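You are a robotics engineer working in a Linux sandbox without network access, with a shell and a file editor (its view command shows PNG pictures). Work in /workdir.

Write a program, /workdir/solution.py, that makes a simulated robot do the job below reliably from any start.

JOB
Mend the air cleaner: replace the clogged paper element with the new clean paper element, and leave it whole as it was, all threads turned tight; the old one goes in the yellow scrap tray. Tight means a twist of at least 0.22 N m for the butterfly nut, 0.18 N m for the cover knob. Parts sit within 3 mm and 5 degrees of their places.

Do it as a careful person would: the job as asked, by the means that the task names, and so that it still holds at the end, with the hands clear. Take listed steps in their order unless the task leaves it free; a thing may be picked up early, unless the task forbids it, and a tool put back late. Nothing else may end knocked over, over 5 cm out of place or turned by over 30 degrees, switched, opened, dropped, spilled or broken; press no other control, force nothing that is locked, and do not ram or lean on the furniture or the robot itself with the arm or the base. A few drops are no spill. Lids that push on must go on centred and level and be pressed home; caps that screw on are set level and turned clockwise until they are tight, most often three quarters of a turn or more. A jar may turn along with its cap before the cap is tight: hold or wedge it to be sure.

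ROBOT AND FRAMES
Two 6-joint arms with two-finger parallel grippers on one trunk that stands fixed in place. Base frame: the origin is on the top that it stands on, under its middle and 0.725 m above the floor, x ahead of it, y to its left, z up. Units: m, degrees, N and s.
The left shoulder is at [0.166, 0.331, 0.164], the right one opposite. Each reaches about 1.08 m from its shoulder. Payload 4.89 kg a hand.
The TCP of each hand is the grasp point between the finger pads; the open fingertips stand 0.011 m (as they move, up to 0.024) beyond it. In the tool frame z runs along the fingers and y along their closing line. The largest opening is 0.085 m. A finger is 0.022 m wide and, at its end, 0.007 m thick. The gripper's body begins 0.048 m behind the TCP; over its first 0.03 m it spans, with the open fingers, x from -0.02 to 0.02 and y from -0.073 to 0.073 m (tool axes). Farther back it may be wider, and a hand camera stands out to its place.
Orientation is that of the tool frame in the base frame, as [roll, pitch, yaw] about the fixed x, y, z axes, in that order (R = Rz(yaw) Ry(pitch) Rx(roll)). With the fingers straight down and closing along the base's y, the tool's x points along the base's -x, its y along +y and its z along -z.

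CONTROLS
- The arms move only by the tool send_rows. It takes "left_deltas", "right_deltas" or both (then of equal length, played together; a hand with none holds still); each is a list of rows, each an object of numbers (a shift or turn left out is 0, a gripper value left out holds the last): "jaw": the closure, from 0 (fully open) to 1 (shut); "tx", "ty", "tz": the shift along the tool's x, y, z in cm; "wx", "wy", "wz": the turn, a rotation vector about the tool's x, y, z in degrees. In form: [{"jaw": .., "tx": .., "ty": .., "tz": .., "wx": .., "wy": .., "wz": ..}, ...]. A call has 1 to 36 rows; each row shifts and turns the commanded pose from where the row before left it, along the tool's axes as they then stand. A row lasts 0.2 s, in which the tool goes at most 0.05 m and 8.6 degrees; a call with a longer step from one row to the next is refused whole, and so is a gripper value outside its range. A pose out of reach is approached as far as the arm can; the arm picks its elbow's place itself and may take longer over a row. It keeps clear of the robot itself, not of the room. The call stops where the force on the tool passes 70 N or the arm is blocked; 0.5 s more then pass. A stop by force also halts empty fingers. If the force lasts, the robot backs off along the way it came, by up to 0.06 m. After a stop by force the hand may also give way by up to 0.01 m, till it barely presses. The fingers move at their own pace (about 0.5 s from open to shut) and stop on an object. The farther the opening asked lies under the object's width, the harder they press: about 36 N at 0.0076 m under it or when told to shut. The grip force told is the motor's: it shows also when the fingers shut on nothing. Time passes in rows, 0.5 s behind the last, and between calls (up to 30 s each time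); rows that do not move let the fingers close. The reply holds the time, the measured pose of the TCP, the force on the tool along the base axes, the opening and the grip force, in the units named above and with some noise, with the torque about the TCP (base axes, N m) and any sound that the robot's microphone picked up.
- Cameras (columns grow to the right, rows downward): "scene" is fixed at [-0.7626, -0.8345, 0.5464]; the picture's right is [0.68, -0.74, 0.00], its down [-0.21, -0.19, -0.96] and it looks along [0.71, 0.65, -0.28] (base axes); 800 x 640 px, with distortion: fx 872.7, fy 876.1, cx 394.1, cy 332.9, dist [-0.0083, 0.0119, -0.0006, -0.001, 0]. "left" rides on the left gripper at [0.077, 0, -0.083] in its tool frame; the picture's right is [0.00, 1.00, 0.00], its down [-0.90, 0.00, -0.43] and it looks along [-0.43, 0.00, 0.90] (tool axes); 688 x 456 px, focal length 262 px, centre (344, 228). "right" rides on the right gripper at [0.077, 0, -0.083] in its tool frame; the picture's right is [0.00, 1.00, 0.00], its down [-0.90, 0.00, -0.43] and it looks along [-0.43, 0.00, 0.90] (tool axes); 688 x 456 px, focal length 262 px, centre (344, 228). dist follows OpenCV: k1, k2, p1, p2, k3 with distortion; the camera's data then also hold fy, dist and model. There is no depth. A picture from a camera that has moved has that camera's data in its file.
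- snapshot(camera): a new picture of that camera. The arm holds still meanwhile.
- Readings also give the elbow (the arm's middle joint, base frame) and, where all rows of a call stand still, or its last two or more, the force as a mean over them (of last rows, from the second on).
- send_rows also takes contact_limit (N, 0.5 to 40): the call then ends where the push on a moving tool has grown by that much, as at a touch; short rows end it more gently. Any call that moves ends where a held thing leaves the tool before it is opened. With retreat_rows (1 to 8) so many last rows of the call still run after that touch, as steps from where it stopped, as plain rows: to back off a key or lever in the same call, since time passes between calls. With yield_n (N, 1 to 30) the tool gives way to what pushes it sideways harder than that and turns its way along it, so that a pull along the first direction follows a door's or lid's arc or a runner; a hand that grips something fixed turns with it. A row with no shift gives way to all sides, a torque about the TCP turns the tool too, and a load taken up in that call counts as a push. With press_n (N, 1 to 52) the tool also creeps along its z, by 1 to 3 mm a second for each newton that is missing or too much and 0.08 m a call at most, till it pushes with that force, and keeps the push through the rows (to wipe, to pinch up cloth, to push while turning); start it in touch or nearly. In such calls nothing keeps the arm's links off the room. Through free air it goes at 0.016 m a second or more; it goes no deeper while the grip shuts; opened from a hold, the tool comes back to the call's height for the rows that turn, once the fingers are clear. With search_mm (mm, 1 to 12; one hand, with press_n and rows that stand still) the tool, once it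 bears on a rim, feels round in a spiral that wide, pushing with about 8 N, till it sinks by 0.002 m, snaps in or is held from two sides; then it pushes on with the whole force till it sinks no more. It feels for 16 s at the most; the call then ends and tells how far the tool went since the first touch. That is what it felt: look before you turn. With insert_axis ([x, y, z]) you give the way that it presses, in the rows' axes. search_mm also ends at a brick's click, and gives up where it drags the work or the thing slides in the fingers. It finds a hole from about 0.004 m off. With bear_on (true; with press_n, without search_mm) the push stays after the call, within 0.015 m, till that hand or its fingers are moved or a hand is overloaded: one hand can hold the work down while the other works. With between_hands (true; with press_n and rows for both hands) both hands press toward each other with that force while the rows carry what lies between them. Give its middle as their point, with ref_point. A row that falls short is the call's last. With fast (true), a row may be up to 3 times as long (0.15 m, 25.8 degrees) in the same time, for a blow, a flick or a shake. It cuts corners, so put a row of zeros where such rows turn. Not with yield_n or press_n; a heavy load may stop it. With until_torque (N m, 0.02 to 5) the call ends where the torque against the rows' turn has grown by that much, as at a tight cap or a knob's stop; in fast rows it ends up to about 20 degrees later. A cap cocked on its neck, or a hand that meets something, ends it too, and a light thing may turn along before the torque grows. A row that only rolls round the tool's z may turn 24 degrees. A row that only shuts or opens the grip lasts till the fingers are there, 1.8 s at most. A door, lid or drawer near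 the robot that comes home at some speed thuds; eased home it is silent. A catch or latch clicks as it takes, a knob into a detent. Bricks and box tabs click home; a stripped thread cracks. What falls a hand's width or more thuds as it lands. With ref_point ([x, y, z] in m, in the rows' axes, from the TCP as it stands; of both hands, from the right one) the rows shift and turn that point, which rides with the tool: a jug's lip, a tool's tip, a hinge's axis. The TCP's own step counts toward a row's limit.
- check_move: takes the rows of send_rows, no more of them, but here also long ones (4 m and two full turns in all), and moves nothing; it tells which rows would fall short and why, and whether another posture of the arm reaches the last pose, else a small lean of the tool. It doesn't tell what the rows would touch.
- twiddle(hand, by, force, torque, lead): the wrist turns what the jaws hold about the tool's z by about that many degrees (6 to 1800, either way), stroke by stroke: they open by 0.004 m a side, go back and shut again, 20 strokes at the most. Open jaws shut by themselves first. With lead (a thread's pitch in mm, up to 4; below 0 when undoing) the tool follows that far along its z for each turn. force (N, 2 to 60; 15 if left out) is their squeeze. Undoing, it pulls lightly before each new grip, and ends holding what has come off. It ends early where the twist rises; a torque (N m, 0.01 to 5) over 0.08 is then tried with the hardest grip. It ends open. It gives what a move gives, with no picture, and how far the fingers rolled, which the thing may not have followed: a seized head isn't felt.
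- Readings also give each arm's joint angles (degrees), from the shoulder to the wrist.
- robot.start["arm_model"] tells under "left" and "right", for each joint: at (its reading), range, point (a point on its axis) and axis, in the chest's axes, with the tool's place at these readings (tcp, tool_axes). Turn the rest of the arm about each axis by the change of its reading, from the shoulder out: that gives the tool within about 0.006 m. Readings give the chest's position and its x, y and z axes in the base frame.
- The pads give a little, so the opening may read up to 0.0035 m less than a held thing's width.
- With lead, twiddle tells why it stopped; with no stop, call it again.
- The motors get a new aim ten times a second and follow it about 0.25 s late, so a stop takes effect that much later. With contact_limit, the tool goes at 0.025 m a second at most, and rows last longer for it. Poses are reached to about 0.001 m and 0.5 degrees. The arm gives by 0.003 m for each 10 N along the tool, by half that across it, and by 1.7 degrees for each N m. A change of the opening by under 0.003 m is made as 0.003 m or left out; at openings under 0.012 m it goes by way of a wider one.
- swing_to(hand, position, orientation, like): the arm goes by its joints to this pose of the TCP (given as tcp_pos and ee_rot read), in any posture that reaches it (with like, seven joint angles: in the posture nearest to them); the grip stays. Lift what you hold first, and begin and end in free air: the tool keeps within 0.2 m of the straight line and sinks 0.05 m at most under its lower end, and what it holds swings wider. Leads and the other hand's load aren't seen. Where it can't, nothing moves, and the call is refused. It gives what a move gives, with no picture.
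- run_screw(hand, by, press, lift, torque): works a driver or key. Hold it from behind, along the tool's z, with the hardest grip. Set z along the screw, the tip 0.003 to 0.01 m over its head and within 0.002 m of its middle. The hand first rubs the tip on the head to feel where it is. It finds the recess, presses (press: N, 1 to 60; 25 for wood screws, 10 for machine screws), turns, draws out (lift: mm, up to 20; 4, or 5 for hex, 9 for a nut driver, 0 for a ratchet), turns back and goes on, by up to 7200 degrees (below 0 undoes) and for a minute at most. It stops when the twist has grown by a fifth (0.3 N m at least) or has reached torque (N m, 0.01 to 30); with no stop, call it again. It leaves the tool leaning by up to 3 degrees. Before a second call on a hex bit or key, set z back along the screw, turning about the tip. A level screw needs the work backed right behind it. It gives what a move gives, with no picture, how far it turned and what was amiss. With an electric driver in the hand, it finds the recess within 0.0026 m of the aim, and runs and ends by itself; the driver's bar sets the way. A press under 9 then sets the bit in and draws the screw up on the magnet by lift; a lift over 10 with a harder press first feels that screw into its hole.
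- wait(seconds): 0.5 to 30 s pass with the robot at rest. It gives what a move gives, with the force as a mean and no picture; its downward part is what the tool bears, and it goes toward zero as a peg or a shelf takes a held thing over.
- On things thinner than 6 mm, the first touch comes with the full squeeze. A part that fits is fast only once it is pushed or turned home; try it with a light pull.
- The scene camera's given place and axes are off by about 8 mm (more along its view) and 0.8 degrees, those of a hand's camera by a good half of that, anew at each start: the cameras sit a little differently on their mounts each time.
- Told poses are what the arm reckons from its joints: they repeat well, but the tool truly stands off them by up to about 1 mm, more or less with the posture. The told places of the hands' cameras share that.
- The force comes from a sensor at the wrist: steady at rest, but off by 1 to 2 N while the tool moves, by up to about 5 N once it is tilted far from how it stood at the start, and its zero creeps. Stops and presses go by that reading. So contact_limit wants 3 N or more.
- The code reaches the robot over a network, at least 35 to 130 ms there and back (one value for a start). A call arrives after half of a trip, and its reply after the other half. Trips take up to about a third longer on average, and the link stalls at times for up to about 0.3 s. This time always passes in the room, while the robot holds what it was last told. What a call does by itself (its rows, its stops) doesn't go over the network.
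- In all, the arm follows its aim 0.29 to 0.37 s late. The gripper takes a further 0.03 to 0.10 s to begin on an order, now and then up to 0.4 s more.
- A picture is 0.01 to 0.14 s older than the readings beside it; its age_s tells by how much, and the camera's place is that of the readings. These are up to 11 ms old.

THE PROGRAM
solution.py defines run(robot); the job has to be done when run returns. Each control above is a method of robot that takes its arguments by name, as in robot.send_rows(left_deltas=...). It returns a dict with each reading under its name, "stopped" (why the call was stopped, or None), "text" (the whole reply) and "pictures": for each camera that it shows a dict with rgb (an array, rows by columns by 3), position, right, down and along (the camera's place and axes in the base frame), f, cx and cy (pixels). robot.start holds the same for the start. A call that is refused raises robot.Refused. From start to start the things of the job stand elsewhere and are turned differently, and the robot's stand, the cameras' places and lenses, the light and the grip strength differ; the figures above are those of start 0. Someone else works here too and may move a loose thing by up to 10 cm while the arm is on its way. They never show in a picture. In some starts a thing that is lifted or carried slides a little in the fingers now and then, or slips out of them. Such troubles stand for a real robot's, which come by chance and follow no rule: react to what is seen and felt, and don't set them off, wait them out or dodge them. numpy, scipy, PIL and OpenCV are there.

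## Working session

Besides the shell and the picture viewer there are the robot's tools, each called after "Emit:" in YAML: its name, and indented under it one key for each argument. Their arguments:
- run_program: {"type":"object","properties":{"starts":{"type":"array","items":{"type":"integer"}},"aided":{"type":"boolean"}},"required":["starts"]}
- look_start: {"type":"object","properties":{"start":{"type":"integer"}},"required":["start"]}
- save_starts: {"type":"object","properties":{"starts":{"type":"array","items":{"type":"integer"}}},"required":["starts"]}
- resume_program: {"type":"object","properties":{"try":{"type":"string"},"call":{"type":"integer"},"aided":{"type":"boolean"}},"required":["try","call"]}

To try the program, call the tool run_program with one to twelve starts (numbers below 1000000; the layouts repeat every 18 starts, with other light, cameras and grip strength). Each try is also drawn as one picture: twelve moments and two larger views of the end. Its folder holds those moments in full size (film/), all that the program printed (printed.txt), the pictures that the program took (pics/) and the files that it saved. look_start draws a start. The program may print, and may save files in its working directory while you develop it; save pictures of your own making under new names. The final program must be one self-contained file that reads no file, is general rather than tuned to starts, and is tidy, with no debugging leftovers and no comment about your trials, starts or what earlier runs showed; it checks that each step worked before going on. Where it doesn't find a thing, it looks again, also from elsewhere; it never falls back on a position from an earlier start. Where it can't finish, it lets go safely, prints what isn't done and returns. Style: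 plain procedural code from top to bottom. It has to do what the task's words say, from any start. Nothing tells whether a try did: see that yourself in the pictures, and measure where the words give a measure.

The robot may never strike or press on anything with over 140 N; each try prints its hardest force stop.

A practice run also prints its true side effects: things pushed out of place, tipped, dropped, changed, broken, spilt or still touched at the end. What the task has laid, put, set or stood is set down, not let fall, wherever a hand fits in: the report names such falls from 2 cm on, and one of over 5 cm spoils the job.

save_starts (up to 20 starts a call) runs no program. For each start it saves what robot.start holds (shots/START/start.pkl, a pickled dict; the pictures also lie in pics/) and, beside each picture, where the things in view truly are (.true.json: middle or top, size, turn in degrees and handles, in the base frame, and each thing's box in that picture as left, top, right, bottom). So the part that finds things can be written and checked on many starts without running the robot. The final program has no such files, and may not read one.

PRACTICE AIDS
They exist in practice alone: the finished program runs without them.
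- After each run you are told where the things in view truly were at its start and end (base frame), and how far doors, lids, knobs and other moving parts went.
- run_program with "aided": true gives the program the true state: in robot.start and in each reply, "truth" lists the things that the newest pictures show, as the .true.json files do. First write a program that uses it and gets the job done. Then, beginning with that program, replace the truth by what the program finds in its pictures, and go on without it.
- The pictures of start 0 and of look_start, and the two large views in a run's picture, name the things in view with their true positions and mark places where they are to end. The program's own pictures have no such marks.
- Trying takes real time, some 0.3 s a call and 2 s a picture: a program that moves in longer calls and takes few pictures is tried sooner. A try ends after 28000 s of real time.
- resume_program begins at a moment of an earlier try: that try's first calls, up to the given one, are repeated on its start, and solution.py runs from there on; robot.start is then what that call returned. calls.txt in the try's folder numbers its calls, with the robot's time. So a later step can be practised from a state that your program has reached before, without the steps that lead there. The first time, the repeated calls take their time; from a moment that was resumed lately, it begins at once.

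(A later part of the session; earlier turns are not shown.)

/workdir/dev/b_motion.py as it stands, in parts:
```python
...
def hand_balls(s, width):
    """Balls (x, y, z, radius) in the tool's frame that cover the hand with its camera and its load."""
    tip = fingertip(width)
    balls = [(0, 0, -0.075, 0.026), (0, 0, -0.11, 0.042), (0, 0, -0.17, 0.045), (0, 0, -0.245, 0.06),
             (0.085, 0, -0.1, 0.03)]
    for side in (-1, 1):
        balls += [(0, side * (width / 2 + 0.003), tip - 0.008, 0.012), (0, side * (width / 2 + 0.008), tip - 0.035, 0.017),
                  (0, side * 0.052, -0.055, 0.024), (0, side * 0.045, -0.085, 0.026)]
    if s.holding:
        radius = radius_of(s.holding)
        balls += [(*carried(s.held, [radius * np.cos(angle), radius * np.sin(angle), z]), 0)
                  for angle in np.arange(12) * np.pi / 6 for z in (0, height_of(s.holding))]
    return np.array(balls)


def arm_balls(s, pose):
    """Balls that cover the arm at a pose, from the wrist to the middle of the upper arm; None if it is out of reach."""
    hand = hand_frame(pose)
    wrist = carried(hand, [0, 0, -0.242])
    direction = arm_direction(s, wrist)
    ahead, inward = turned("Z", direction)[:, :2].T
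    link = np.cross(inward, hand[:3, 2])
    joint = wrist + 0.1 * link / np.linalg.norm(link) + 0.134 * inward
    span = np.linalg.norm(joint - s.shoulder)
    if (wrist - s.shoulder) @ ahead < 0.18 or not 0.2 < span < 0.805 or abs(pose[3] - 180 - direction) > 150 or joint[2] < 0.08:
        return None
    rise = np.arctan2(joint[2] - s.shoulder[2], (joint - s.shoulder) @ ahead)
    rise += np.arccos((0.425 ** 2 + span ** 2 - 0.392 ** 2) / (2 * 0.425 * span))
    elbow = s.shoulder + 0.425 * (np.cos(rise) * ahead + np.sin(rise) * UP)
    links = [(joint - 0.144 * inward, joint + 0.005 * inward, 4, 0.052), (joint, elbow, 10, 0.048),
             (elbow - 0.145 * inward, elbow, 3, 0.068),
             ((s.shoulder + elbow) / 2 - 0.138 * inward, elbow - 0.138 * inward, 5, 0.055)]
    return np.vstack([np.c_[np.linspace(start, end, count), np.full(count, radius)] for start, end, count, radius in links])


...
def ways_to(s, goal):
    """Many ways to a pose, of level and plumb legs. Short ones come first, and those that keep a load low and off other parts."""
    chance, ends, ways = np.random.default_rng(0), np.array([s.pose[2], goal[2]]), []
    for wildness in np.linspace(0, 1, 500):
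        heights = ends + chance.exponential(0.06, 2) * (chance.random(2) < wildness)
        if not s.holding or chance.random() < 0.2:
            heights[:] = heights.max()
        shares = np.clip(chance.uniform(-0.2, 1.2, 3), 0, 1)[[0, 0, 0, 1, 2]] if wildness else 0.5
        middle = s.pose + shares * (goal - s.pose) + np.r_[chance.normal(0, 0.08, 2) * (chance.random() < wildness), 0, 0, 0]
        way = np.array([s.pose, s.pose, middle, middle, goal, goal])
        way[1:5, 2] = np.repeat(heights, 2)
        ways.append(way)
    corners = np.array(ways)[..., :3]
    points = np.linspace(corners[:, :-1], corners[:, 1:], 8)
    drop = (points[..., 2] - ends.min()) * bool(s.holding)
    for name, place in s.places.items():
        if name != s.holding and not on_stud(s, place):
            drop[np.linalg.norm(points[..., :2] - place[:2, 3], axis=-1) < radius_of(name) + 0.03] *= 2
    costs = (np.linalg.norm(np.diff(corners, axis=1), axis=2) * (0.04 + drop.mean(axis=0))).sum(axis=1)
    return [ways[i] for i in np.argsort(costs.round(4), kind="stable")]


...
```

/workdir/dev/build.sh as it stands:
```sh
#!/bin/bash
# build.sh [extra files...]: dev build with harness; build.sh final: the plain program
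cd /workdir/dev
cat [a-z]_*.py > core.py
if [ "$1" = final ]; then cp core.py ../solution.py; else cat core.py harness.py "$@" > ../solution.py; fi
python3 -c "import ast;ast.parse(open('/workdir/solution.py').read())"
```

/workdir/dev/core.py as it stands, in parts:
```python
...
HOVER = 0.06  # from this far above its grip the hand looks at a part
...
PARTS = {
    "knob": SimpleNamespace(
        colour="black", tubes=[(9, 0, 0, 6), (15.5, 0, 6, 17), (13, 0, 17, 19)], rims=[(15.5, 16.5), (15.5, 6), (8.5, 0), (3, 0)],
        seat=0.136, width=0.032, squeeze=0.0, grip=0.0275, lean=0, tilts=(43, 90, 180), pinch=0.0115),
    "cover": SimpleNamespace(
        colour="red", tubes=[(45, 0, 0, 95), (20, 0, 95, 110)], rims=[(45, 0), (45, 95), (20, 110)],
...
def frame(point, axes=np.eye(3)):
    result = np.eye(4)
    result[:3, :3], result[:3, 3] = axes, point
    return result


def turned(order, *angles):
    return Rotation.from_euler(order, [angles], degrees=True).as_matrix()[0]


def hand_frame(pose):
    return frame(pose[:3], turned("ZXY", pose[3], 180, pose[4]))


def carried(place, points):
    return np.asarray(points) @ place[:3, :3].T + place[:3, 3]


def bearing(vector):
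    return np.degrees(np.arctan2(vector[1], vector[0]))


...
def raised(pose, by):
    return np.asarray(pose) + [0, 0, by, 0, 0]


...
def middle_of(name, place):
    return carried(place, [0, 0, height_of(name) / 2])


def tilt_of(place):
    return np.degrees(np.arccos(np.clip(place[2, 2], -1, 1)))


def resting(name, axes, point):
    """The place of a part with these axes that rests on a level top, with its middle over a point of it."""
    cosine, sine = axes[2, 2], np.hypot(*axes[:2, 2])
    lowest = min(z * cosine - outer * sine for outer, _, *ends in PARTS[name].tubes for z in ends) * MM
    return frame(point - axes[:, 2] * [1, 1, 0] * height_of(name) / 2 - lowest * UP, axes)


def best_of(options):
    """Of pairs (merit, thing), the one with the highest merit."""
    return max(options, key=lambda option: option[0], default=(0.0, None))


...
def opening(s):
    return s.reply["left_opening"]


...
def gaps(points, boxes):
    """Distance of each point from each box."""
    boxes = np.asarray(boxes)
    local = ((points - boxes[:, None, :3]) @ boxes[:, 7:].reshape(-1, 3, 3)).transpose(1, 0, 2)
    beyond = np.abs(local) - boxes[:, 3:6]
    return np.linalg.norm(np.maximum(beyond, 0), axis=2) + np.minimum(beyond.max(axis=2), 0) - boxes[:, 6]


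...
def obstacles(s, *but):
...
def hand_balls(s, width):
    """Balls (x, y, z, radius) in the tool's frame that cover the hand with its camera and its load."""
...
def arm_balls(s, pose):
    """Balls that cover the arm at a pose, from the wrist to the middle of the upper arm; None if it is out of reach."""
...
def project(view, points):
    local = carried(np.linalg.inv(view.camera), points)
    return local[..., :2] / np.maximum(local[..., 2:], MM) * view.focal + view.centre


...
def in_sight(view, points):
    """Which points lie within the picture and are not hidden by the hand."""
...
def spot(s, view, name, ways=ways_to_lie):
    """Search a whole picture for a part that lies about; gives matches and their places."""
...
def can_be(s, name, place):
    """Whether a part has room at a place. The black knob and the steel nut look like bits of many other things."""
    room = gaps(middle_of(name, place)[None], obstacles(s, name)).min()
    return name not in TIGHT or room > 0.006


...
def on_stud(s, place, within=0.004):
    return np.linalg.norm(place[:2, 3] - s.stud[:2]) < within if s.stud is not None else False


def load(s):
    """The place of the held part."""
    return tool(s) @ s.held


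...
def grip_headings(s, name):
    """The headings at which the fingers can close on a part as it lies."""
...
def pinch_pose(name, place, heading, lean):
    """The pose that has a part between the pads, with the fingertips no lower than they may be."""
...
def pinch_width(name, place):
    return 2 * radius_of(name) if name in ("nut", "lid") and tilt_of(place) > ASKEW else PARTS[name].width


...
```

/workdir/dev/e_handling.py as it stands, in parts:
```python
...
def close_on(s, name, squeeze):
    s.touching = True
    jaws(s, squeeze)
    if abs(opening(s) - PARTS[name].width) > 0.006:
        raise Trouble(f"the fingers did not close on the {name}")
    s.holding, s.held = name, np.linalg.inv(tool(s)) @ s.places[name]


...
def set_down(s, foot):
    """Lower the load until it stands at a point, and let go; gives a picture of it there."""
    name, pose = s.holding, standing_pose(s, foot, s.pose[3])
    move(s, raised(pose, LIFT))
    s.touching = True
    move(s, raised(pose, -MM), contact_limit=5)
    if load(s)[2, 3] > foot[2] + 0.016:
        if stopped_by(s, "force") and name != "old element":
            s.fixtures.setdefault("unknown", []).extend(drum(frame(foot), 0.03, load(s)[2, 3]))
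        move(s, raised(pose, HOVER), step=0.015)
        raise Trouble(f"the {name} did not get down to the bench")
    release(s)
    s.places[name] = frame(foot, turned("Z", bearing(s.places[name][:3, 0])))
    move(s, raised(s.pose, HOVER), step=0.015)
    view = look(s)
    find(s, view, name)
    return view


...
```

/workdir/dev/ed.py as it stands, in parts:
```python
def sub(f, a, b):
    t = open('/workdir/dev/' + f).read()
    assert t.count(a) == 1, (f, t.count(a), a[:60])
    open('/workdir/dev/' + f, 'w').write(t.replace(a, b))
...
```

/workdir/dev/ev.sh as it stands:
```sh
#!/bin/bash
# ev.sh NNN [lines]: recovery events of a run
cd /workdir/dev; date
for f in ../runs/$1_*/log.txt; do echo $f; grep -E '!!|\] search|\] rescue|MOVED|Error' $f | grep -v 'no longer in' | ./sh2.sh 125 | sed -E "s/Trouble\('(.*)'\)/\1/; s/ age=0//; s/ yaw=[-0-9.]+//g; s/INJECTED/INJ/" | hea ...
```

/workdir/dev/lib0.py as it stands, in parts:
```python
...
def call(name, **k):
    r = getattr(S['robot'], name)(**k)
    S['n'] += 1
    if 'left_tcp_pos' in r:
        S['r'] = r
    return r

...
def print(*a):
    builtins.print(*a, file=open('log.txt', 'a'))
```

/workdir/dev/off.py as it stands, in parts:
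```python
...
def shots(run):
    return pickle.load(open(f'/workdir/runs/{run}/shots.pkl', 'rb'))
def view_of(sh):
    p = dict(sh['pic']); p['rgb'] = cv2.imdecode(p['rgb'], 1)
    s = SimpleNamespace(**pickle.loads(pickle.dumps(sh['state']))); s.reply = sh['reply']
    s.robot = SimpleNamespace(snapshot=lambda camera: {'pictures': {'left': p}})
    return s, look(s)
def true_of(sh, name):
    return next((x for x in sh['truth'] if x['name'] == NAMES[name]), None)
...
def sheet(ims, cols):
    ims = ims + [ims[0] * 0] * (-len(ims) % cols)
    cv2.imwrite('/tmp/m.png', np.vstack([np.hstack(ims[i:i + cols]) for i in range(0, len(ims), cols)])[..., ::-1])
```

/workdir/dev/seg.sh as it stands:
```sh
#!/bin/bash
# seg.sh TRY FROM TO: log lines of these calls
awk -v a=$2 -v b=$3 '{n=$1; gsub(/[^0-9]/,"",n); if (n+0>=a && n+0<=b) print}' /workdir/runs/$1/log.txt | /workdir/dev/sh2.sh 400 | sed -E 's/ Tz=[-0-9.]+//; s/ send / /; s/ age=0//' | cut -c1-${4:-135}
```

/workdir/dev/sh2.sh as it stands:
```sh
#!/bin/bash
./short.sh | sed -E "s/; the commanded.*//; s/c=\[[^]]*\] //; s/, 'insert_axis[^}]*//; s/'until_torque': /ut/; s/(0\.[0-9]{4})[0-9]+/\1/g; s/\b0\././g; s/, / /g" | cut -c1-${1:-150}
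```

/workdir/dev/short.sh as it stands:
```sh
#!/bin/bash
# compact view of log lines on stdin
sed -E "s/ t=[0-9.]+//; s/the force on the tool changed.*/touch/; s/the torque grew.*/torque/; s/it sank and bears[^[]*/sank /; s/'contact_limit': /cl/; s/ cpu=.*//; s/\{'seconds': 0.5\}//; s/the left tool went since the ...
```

```bash
cd /workdir/dev
cat > t6.py <<'E'
"""t6.py TRY CALL name: nearest ball/obstacle pairs at the pose of the last snapshot up to CALL, lowered by HOVER."""
from off import *
sh = [x for x in shots(sys.argv[1]) if x['n'] <= int(sys.argv[2])][-1]; s, v = view_of(sh); name = sys.argv[3]
pose = raised(s.pose, -float(sys.argv[4]) if len(sys.argv) > 4 else -HOVER); print(sh['n'], pose, opening(s))
hand = hand_balls(s, opening(s)); balls = np.vstack([np.c_[carried(hand_frame(pose), hand[:, :3]), hand[:, 3]], arm_balls(s, pose)])
names = [n for n in list(s.fixtures) + list(s.places) if n != name]; out = []
for n in names:
    g = gaps(balls[:, :3], obstacles(s, *[m for m in list(s.fixtures) + list(s.places) if m != n])).min(axis=1) - balls[:, 3]
    out.append((round(g.min() * 1000), n, int(g.argmin()), balls[g.argmin()].round(3)))
for o in sorted(out, key=lambda o: o[0])[:4]: print(o)
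print('lowest', (balls[:, 2] - balls[:, 3]).min().round(3), (balls[:, 2] - balls[:, 3]).argmin(), 'hand balls', len(hand))
L = s.fixtures.get('leaflet'); print('leaflet', L and (L[1][:2], L[1][4].round(3), bearing(L[1][[7,10]]).round(1) - 90))
E
python3 t6.py 022_start15 567 seal .05; grep -n '!!' ../runs/022_start11/log.txt | cut -c1-110
```

```text
567 [  0.1842   0.1651   0.0382 128.8221  15.    ] 0.0433
(-2, 'knob', 5, array([0.163, 0.152, 0.025, 0.012]))
(16, 'nut', 9, array([0.201, 0.183, 0.025, 0.012]))
(67, 'leaflet', 11, array([0.234, 0.187, 0.091, 0.024]))
(81, 'stud', 6, array([0.163, 0.144, 0.051, 0.017]))
lowest 0.013 5 hand balls 13
leaflet (array([0.3928, 0.2872]), np.float64(0.21), np.float64(-92.0))
120:[131] !! INJECTED slip of knob at [0.1286, 0.1186, 0.1185]
122:[132] !! check_hold None: Trouble('the knob is no longer in the fingers')
137:[157] !! take_off knob: Trouble('the fingers met something on their way to the knob')
155:[191] !! take_off knob: Trouble('the fingers met something on their way to the knob')
173:[225] !! take_off knob: Trouble('the fingers met something on their way to the knob')
191:[259] !! take_off knob: Trouble('the fingers met something on their way to the knob')
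279:[393] !! take_off knob: Trouble('the knob could not be stood up')
453:[571] !! INJECTED slip of lid at [0.0819, -0.0651, 0.2014]
455:[572] !! check_hold None: Trouble('the lid is no longer in the fingers')
507:[639] !! INJECTED slip of old element at [0.1371, -0.0507, 0.2305]
509:[640] !! check_hold None: Trouble('the old element is no longer in the fingers')
588:[735] !! INJECTED slip of lid at [0.0625, -0.0096, 0.2012]
590:[736] !! check_hold None: Trouble('the lid is no longer in the fingers')
```

```bash
cd /workdir/dev; ./seg.sh 022_start11 150 157 150; python3 t6.py 022_start11 156 knob .05; grep -E '\] (search|find|rescue|check_hold) knob' ../runs/022_start11/log.txt | ./sh2.sh 120 | head -30; grep -n 'leaflet' ../runs/022_start15/log.txt | head -3 | cut -c1-200
```

```text
 .150 p=[.1155 .12 .0965] y=-144.3 F=[-.4 .1 -.1] o=.0 g=27.9 
[151] search knob -> .6475 tilt=.7 yaw=0 err=[-.5 -.2 -1.2] true tilt=0 yaw=-128.0
[151] >> take_off knob
 .152 jaw .0570 p=[.1155 .1199 .0964] y=-144.4 F=[-.6 .1 -.1] o=.0572 g=.1 
 .154 p=[.113 .1186 .0866] y=20.7 F=[-.4 .1 .2] o=.0572 g=.1 
[155] find knob -> tilt=.0 yaw=0 err=[-.7 -.1 -1.2] true tilt=0 yaw=-128.0
 .156 p=[.113 .1187 .0865] y=20.7 F=[-.1 .0 .1] o=.0572 g=.0 
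 .157 {cl6} p=[.1123 .1176 .0372] y=20.7 F=[-.3 .7 1.9] o=.0572 g=.1 STOP touch
[157] !! take_off knob: Trouble('the fingers met something on their way to the knob')
155 [ 0.1126  0.1179  0.0368 20.7754  0.    ] 0.0572
(13, 'cover', 8, array([0.097, 0.16 , 0.122, 0.026]))
(23, 'stud', 6, array([0.1  , 0.152, 0.052, 0.017]))
(26, 'base plate', 5, array([0.101, 0.147, 0.025, 0.012]))
(29, 'foam', 7, array([0.094, 0.167, 0.092, 0.024]))
lowest 0.013 5 hand balls 13
leaflet (array([0.3599, 0.2694]), np.float64(0.211), np.float64(-99.5))
[128] check_hold knob -> .6425 tilt=.8 yaw=3 err=[-1.6 -.6 -.3] true tilt=0 yaw=-92.0 age=0 held=[ 2.7 -.2 27.5]
[151] search knob -> .6475 tilt=.7 yaw=0 err=[-.5 -.2 -1.2] true tilt=0 yaw=-128.0 age=0
[155] find knob -> tilt=.0 yaw=0 err=[-.7 -.1 -1.2] true tilt=0 yaw=-128.0 age=0
[185] search knob -> .574 tilt=3.5 yaw=-0 err=[-.4 -.4 -.8] true tilt=0 yaw=-128.0 age=0
[189] find knob -> tilt=.0 yaw=-0 err=[-.3 .1 -.8] true tilt=0 yaw=-128.0 age=0
[219] search knob -> .5569 tilt=1.5 yaw=0 err=[-.1 -.3 -.9] true tilt=0 yaw=-128.0 age=0
[223] find knob -> tilt=.0 yaw=0 err=[-.8 -.1 -.9] true tilt=0 yaw=-128.0 age=0
[253] search knob -> .561 tilt=3.4 yaw=-0 err=[-.2 -.6 -.7] true tilt=0 yaw=-128.0 age=0
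[257] find knob -> tilt=.0 yaw=-0 err=[-.4 -.5 -.7] true tilt=0 yaw=-128.0 age=0
[278] search knob -> .6283 tilt=35.1 yaw=19 err=[-.6 1.1 -.8] true tilt=0 yaw=-128.0 age=0
[282] find knob -> tilt=35.1 yaw=21 err=[-.5 -.5 -.8] true tilt=0 yaw=-128.0 age=0
[287] check_hold knob -> .3844 tilt=35.3 yaw=21 err=[-.2 -.1 -.5] true tilt=0 yaw=-128.0 age=0 held=[ .5 -.2 27. ]
[290] check_hold knob -> .395 tilt=.1 yaw=-79 err=[-.1 .8 -.5] true tilt=35 yaw=120.0 age=0 held=[ .5 -.2 27. ]
[295] find knob -> tilt=.0 yaw=-78 err=[-.5 .6 -2.5] true tilt=35 yaw=120.0 age=0
[314] search knob -> .6659 tilt=40.0 yaw=103 err=[-1.2 .3 -. ] true tilt=35 yaw=120.0 age=0
[314] rescue knob -> tilt=40.0 yaw=103 err=[-1.2 .3 -. ] true tilt=35 yaw=120.0 age=0
[318] find knob -> tilt=40.0 yaw=104 err=[-1.7 -.2 -. ] true tilt=35 yaw=120.0 age=0
[323] check_hold knob -> .4837 tilt=40.0 yaw=104 err=[-1.2 -1.5 -.1] true tilt=35 yaw=120.0 age=0 held=[-7.3 .8 21.2]
[326] check_hold knob -> .5136 tilt=.2 yaw=-93 err=[ 1.3 .3 -1.2] true tilt=5 yaw=-74.0 age=0 held=[-7.3 .8 21.2]
[331] find knob -> tilt=.0 yaw=-93 err=[-.3 .4 -.5] true tilt=0 yaw=-75.0 age=0
[350] search knob -> .7293 tilt=.5 yaw=-0 err=[-.7 .1 -1.1] true tilt=0 yaw=-75.0 age=0
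[350] rescue knob -> tilt=.5 yaw=-0 err=[-.7 .1 -1.1] true tilt=0 yaw=-75.0 age=0
[354] find knob -> tilt=.5 yaw=-0 err=[-.4 -.1 -1.1] true tilt=0 yaw=-75.0 age=0
[359] check_hold knob -> .637 tilt=.4 yaw=-0 err=[-.6 .1 -.6] true tilt=0 yaw=-75.0 age=0 held=[-5.3 -.5 29.5]
[362] check_hold knob -> .6969 tilt=.3 yaw=-21 err=[-.1 -.5 -1. ] true tilt=0 yaw=-96.0 age=0 held=[-5.3 -.5 29.5]
[367] find knob -> tilt=.0 yaw=-21 err=[-.5 -.1 -.5] true tilt=0 yaw=-96.0 age=0
[386] search knob -> .6927 tilt=.9 yaw=-0 err=[-.8 . -.8] true tilt=0 yaw=-96.0 age=0
[386] rescue knob -> tilt=.9 yaw=-0 err=[-.8 . -.8] true tilt=0 yaw=-96.0 age=0
[390] find knob -> tilt=.0 yaw=-0 err=[-.8 -.4 -.8] true tilt=0 yaw=-96.0 age=0
[394] check_hold knob -> .3615 tilt=.0 yaw=-0 err=[ .2 -1.4 -.8] true tilt=1 yaw=-97.0 age=0 held=[-1.1 .9 28.5]
17:   leaflet (array([0.3928, 0.2872]), np.float64(0.21), np.float64(-92.0)) true [[0.388, 0.288, 0.133], -92.0] cpu=1.1
524:[619] MOVED air cleaner leaflet [0.388, 0.288, 0.133] yaw -92.0 (call 618) -> [0.393, 0.287, 0.133] yaw -91.0 tilt 0
```

```bash
cd /workdir/dev; python3 t6.py 022_start15 618 seal .05; ./seg.sh 022_start15 616 620; ls ../runs/022_start11/film; python3 -c "
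from PIL import Image
im=Image.open('/workdir/start0/pics/000_scene.png'); print(im.size)
im=Image.open('/workdir/runs/023_start15/film.png'); print(im.size)"; ls ../runs/023_start15/film
```

```text
617 [  0.1885   0.1599   0.0351 129.2762  55.    ] 0.0433
(1, 'knob', 5, array([0.162, 0.153, 0.027, 0.012]))
(5, 'leaflet', 16, array([0.365, 0.148, 0.256, 0.052]))
(9, 'nut', 10, array([0.218, 0.17 , 0.043, 0.017]))
(19, 'cover', 3, array([0.316, 0.004, 0.176, 0.06 ]))
lowest 0.015 5 hand balls 13
leaflet (array([0.3928, 0.2872]), np.float64(0.21), np.float64(-92.0))
 .616 p=[.1887 .1598 .0858] y=129.4 F=[-1.7 1.5 2.4] o=.0433 g=.0 
[617] find seal -> tilt=89.8 yaw=40 err=[-.5 -1.4 .9] true tilt=90 yaw=39.0
 .618 p=[.1895 .1592 .0848] y=129.9 F=[-1.5 1.5 2.9] o=.0433 g=.2 
[619] MOVED air cleaner leaflet [.388 .288 .133] yaw -92.0 (call 618) -> [.393 .287 .133] yaw -91.0 tilt 0
 .619 {cl6} p=[.189 .1595 .0326] y=129.7 F=[-1.8 1.9 3.5] o=.0433 g=.0 STOP touch
[619] !! rescue seal: Trouble('the fingers met something on their way to the seal')
 .620 p=[.1897 .1585 .2598] y=129.9 F=[-1.4 1.6 2.3] o=.0433 g=.1 
00_0s.png
01_59s.png
02_104s.png
03_164s.png
04_262s.png
05_418s.png
06_582s.png
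07_759s.png
08_938s.png
09_1158s.png
10_1441s.png
11_1767s.png
(800, 640)
(1280, 1000)
00_0s.png
01_30s.png
02_59s.png
03_83s.png
04_107s.png
05_132s.png
06_175s.png
07_222s.png
08_276s.png
09_343s.png
10_425s.png
11_516s.png
```

View /workdir/runs/023_start15/film.png

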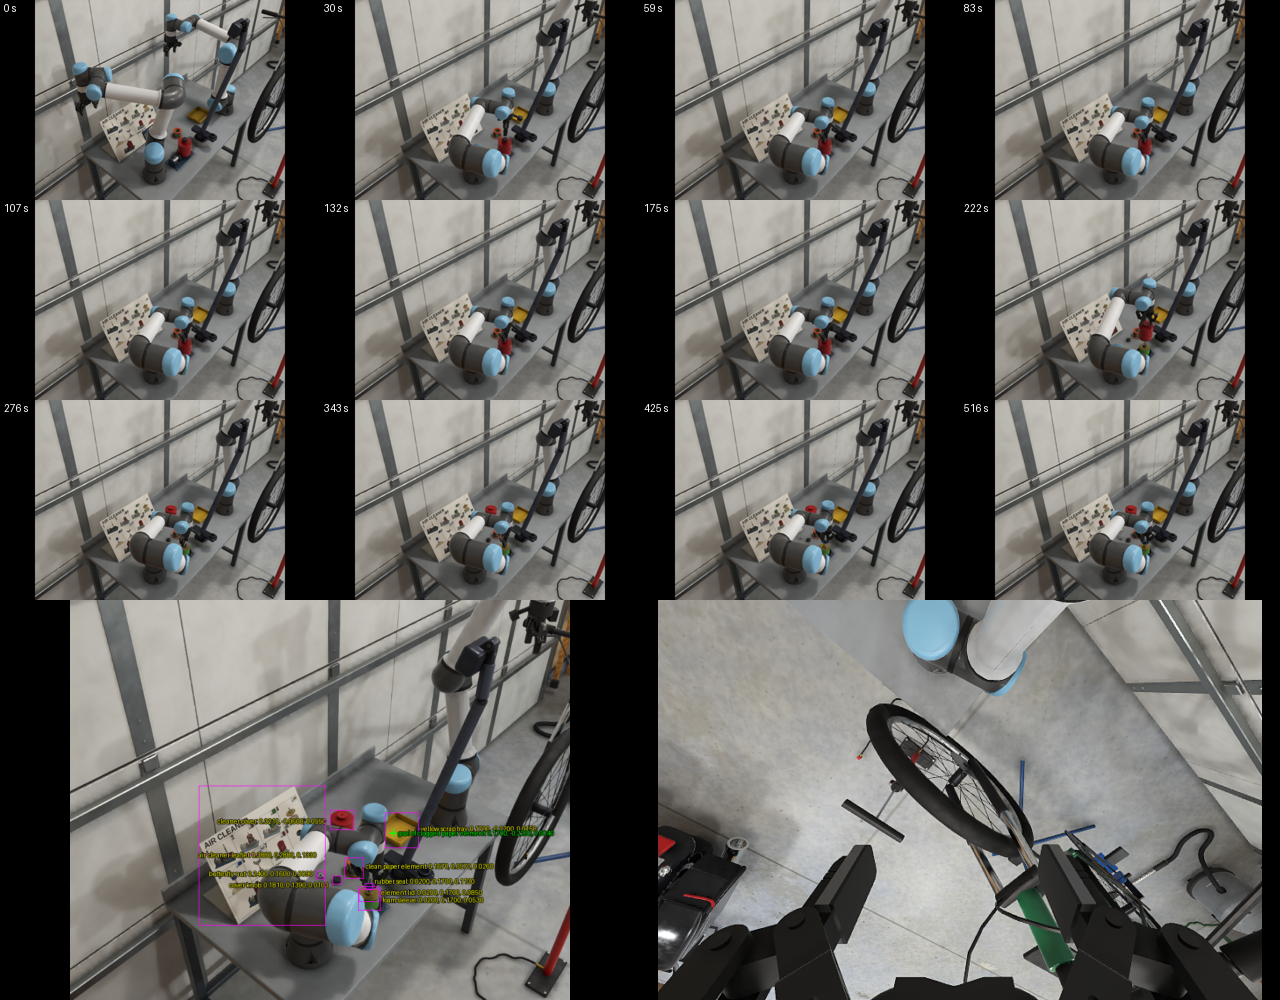

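```bash
cd /workdir/dev; cat > /tmp/h.py <<'E'
import sys; sys.path.insert(0,'/workdir/dev')
from off import *
best=[]
for k in range(18):
    st=pickle.load(open(f'/workdir/shots/{k}/start.pkl','rb')); p=st['pictures']['scene']
    for h in ('left','right'):
        T=frame(st[h+'_tcp_pos'],turned('xyz',*st[h+'_ee_rot'])); d=np.array(p['position'])-T[:3,3]
        best.append((abs(d@T[:3,1])/np.linalg.norm(d)**2*p['f'],k,h,T,p))
best.sort(key=lambda b:-b[0]); ims=[]
for q,k,h,T,p in best:
    v=SimpleNamespace(camera=frame(p['position'],np.column_stack([p['right'],p['down'],p['along']])),focal=np.array([p['f']]*2),centre=np.array([p['cx'],p['cy']]))
    c=project(v,carried(T,[0,0,-.09]))
    if not (90<c[0]<p['rgb'].shape[1]-90 and 90<c[1]<p['rgb'].shape[0]-90): continue
    print(k,h,q); im=cv2.resize(cv2.getRectSubPix(np.uint8((p['rgb']/255)**.6*255),(160,180),tuple(c)),None,fx=3,fy=3,interpolation=cv2.INTER_CUBIC)
    for x in (-.05,0,.05):
        for z in (0,-.05,-.1,-.15): cv2.circle(im,tuple(np.int32((project(v,carried(T,[x,0,z]))-c+[80,90])*3).tolist()),2,(255,0,0),-1)
    ims.append(im)
    if len(ims)==2: break
sheet(ims,2)
E
python3 /tmp/h.py
```

```text
2 right 358.4456212137886
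0 left 351.2274682075465
```

View /tmp/m.png

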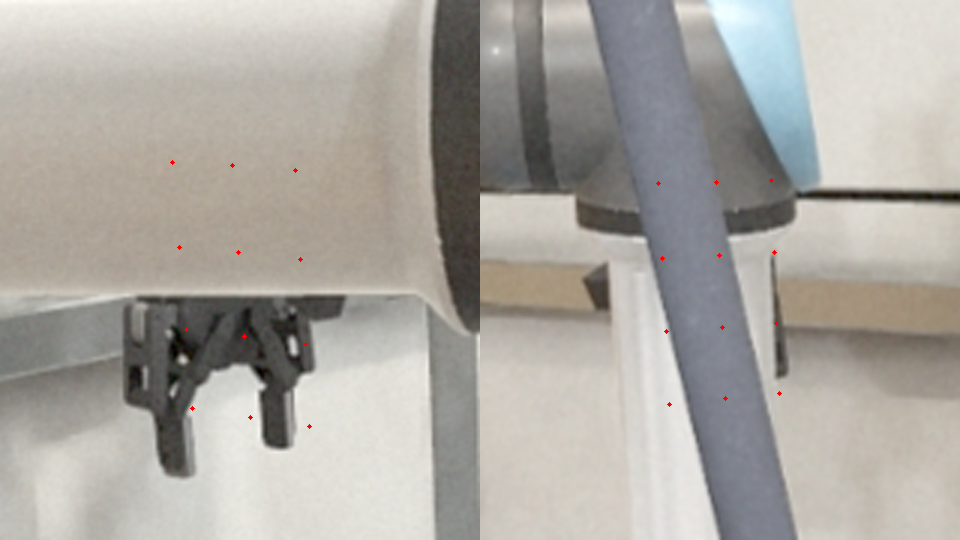

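```bash
cd /workdir/dev; sed -i 's/fx=3,fy=3/fx=2,fy=2/; s/\[80,90\])\*3/[80,90])*2/; s/len(ims)==2/len(ims)==8/; s/sheet(ims,2)/sheet(ims[2:],3)/' /tmp/h.py; python3 /tmp/h.py
```

```text
2 right 358.4456212137886
0 left 351.2274682075465
10 right 326.0826267348953
3 right 325.054461302949
16 left 321.01150384798706
3 left 313.668031465487
5 right 312.8900056671335
10 left 306.1520962391913
```

View /tmp/m.png

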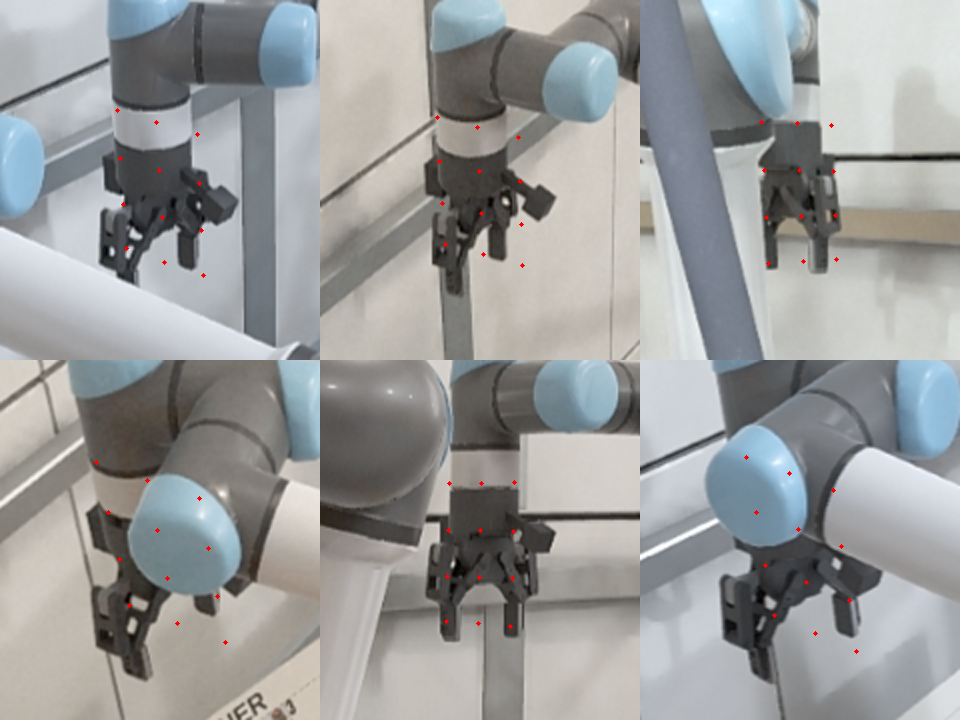

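```bash
cd /workdir/dev; cat > /tmp/e.py <<'E'
import sys; sys.path.insert(0,'/workdir/dev')
from ed import *
sub('b_motion.py', """             (0.085, 0, -0.1, 0.03)]""", """             (0.085, 0, -0.1, 0.03), (-0.042, 0, -0.104, 0.028)]""")
sub('b_motion.py', "if not s.holding or chance.random() < 0.2:", "if chance.random() < (0.2 if s.holding else 1 - wildness / 2):")
sub('b_motion.py', "joint + 0.005 * inward, 4, 0.052), (joint, elbow, 10, 0.048)", "joint + 0.005 * inward, 4, 0.06), (joint, elbow, 10, 0.054)")
sub('e_handling.py', "if abs(opening(s) - PARTS[name].width) > 0.006:", "if not np.isclose(opening(s), PARTS[name].width, rtol=0.05, atol=0.005):")
sub('e_handling.py', "if load(s)[2, 3] > foot[2] + 0.016:", "if load(s)[2, 3] > resting(name, load(s)[:3, :3], foot)[2, 3] + 0.016:")
E
python3 /tmp/e.py; cat ed.py; ./build.sh
./seg.sh 022_start10 278 290 260; ./ev.sh 022 40 | awk '/start3/,/start5/' | head -12; ./ev.sh 022 40 | awk '/start8/,0' | head -8
```

```text
def sub(f, a, b):
    t = open('/workdir/dev/' + f).read()
    assert t.count(a) == 1, (f, t.count(a), a[:60])
    open('/workdir/dev/' + f, 'w').write(t.replace(a, b))
def fn(f, name, b):
    """Replace a whole top-level function."""
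    import re
    t = open('/workdir/dev/' + f).read()
    m = re.search(r'^def ' + name + r'\(.*?(?=\n\n\n|\n*\Z)', t, re.S | re.M)
    assert m, (f, name)
    new = t[:m.start()] + b.strip('\n') + t[m.end():] if b else t[:m.start()] + t[m.end():].lstrip('\n')
    open('/workdir/dev/' + f, 'w').write(new)
 .280 p=[.2109 -.3675 .1747] y=18.5 F=[.2 .1 .5] o=.0 g=26.7 
[281] !! search knob: Lost('the knob is nowhere to be seen')
 .282 p=[.2109 -.3675 .216] y=18.5 F=[.2 -.1 -.2] o=.0 g=26.5 ['left hand out of reach approached as far as the arm can: row 4 (row 4: the arm would meet the other arm; short by .014 m and .0 degrees)']
[282] !! search knob: Lost('the knob is nowhere to be seen')
 .283 p=[.2109 -.3675 .216] y=18.5 F=[.1 -.1 -.2] o=.0 g=26.5 ['left hand out of reach approached as far as the arm can: row 1 (row 1: the arm would meet the other arm; short by .013 m and .0 degrees)']
../runs/022_start3/log.txt
[166] search cover -> .7957 tilt=.1 err=[ .3 -.4 .3] true tilt=0
[297] !! INJ slip of nut at [.1025 .0853 .1712]
[317] search nut -> .5642 tilt=.6 err=[-. -.5 -.5] true tilt=0
[362] search nut -> .5083 tilt=1.9 err=[ .2 -.5 -.8] true tilt=0
[362] rescue nut -> tilt=1.9 err=[ .2 -.5 -.8] true tilt=0
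[392] !! INJ slip of seal at [.0727 .0667 .1978]
[457] search seal -> .6256 tilt=90.9 err=[ .4 .2 -.6] true tilt=90
[458] !! rescue seal: there is no clear way for the hand
[486] search seal -> .6362 tilt=103.4 err=[-209.1 54.1 .8] true tilt=90
[487] !! rescue seal: there is no clear way for the hand
[524] search seal -> .6854 tilt=90.0 err=[-240. 36.6 .1] true tilt=90
../runs/022_start8/log.txt
[149] !! INJ slip of cover at [.312 -.0681 .1954]
[169] search cover -> .6604 tilt=89.7 err=[ .2 -.5 -.4] true tilt=90
[170] !! rescue cover: there is no clear way for the hand
[189] search cover -> .6704 tilt=89.6 err=[ .4 -1. -.1] true tilt=90
[190] !! rescue cover: there is no clear way for the hand
[209] search cover -> .6622 tilt=89.6 err=[ .5 -.8 -.1] true tilt=90
[210] !! rescue cover: there is no clear way for the hand
```

```bash
cd /workdir/dev; cat > t7.py <<'E'
"""t7.py TRY CALL name: why rescue has no grips, from the state saved at that call."""
from off import *
S = pickle.load(open(f'/workdir/runs/{sys.argv[1]}/states.pkl', 'rb')); name = sys.argv[3]
k = max((k for k in S if k[0] <= int(sys.argv[2])), key=lambda k: k[0]); s = SimpleNamespace(**S[k]); place = s.places[name]
print(k, {n: p[:2, 3].round(3).tolist() for n, p in s.places.items() if not on_stud(s, p)}, 'axis', bearing(place[:3, 2]).round(), 'leaflet', s.fixtures['leaflet'][1][:2], 'tray', s.tray[:2, 3])
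w = pinch_width(name, place) + 0.022; allnames = list(s.fixtures) + list(s.places)
for h in grip_headings(s, name):
    out = f'{h:.0f}:'
    for lean in range(-35, 66, 20):
        pose = pinch_pose(name, place, h, lean); hand = hand_balls(s, w); a = arm_balls(s, pose)
        if a is None: out += f' {lean}:reach'; continue
        balls = np.vstack([np.c_[carried(hand_frame(pose), hand[:, :3]), hand[:, 3]], a])
        r = min((round((g := gaps(balls[:, :3], obstacles(s, *[m for m in allnames if m != n])).min(axis=1) - balls[:, 3]).min() * 1000), n, int(g.argmin())) for n in allnames if n != name)
        out += f' {lean}:{r[0]},{r[1][:5]},b{r[2]}'
    print(out)
E
python3 t7.py 022_start3 457 seal;  python3 t7.py 022_start8 169 cover; ./ev.sh 022 40 | awk '/start10/,/start11/' | head -14
```

```text
(457, 'take_off', 'seal') {'cover': [0.441, -0.08], 'new element': [0.274, -0.058], 'knob': [0.14, 0.12], 'nut': [0.161, 0.059], 'seal': [0.272, 0.031]} axis -25.0 leaflet [0.354  0.2777] tray [ 0.1703 -0.2704]
-25: -35:reach -15:reach 5:reach 25:reach 45:-27,leafl,b8 65:reach
155: -35:-27,leafl,b12 -15:-24,leafl,b13 5:-9,leafl,b13 25:-37,leafl,b16 45:-12,leafl,b15 65:-47,cover,b2
(169, 'take_off', 'cover') {'cover': [0.255, -0.013], 'new element': [0.238, -0.055], 'knob': [0.181, 0.121]} axis 27.0 leaflet [0.4069 0.2564] tray [ 0.221  -0.2693]
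27: -35:-52,leafl,b2 -15:-47,leafl,b4 5:-17,leafl,b7 25:-18,leafl,b4 45:-8,leafl,b7 65:-20,new e,b5
207: -35:-9,leafl,b11 -15:-14,leafl,b11 5:-22,leafl,b1 25:-50,leafl,b3 45:-72,leafl,b2 65:-57,leafl,b1
../runs/022_start10/log.txt
[131] !! INJ slip of knob at [.1087 .1206 .2013]
[151] search knob -> .6119 tilt=178.6 err=[ 139.4 10.7 -172.8] true tilt=0 age=22
[166] !! rescue knob: the knob did not get down to the bench
[173] !! take_off knob: the knob did not get down to the bench
[177] !! INJ slip of knob at [.1366 -.0839 .093]
[208] MOVED clean paper element [.142 -.021 .026] yaw 52.0 (call 207) -> [.109 -.074 .026] yaw 54.0 tilt 0
[209] MOVED clean paper element [.109 -.074 .026] yaw 54.0 (call 208) -> [.107 -.076 .026] yaw 54.0 tilt 0
[210] MOVED clean paper element [.107 -.076 .026] yaw 54.0 (call 209) -> [.093 -.098 .026] yaw 53.0 tilt 0
[281] !! search knob: Lost('the knob is nowhere to be seen')
[282] !! search knob: Lost('the knob is nowhere to be seen')
../runs/022_start11/log.txt
```

```bash
cd /workdir/dev; cat > t8.py <<'E'
"""t8.py TRY lo hi name x y: crops and spot results around a true point."""
from off import *
name = sys.argv[4]; P = np.array([float(sys.argv[5]), float(sys.argv[6]), 0.008]); ims = []
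for sh in shots(sys.argv[1]):
    if int(sys.argv[2]) <= sh['n'] <= int(sys.argv[3]):
        s, v = view_of(sh)
        if not in_sight(v, P[None])[0]: continue
        f = [g for g in spot(s, v, name) if np.linalg.norm(middle_of(name, g[1])[:2] - P[:2]) < .02]; sc, pl = best_of(f)
        print(sh['n'], round(sc, 2), pl is not None and (round(tilt_of(pl)), can_be(s, name, pl)), true_of(sh, name) and true_of(sh, name)['centre'])
        if len(ims) < 8: ims.append(cv2.resize(cv2.getRectSubPix(np.uint8(np.clip(v.rgb, 0, 1) ** .7 * 255), (70, 70), tuple(project(v, P))), None, fx=3, fy=3, interpolation=cv2.INTER_CUBIC))
sheet(ims, 4); print(s.fixtures.keys(), s.fixtures.get('unknown', [[0]])[0][:6])
E
python3 t8.py 022_start10 178 281 knob .221 -.003
```

```text
178 0.75 (43, np.False_) [0.221, -0.003, 0.01]
182 0.7 (0, np.False_) [0.221, -0.003, 0.01]
185 0.78 (43, np.False_) [0.221, -0.003, 0.01]
188 0.76 (0, np.False_) [0.221, -0.003, 0.01]
197 0.86 (43, np.False_) [0.221, -0.003, 0.01]
200 0.63 (0, np.False_) [0.221, -0.003, 0.01]
203 0.76 (43, np.False_) [0.221, -0.003, 0.01]
206 0.0 False [0.221, -0.003, 0.01]
209 0.59 (0, np.False_) [0.221, -0.003, 0.01]
212 0.78 (43, np.False_) [0.221, -0.003, 0.01]
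215 0.82 (43, np.False_) [0.221, -0.003, 0.01]
218 0.83 (0, np.False_) [0.221, -0.003, 0.01]
221 0.71 (43, np.False_) [0.221, -0.003, 0.01]
230 0.79 (43, np.False_) [0.221, -0.003, 0.01]
233 0.82 (43, np.False_) [0.221, -0.003, 0.01]
239 0.71 (43, np.False_) [0.221, -0.003, 0.01]
245 0.67 (43, np.False_) [0.221, -0.003, 0.01]
257 0.69 (43, np.False_) [0.221, -0.003, 0.01]
266 0.72 (43, np.False_) [0.221, -0.003, 0.01]
275 0.82 (43, np.False_) [0.221, -0.003, 0.01]
278 0.82 (43, np.False_) [0.221, -0.003, 0.01]
dict_keys(['mast', 'beyond the bench', 'left base', 'right arm', 'leaflet', 'tray', 'base plate', 'stud', 'unknown']) [0.2    0.14   0.0081 0.0285 0.015  0.0081]
```

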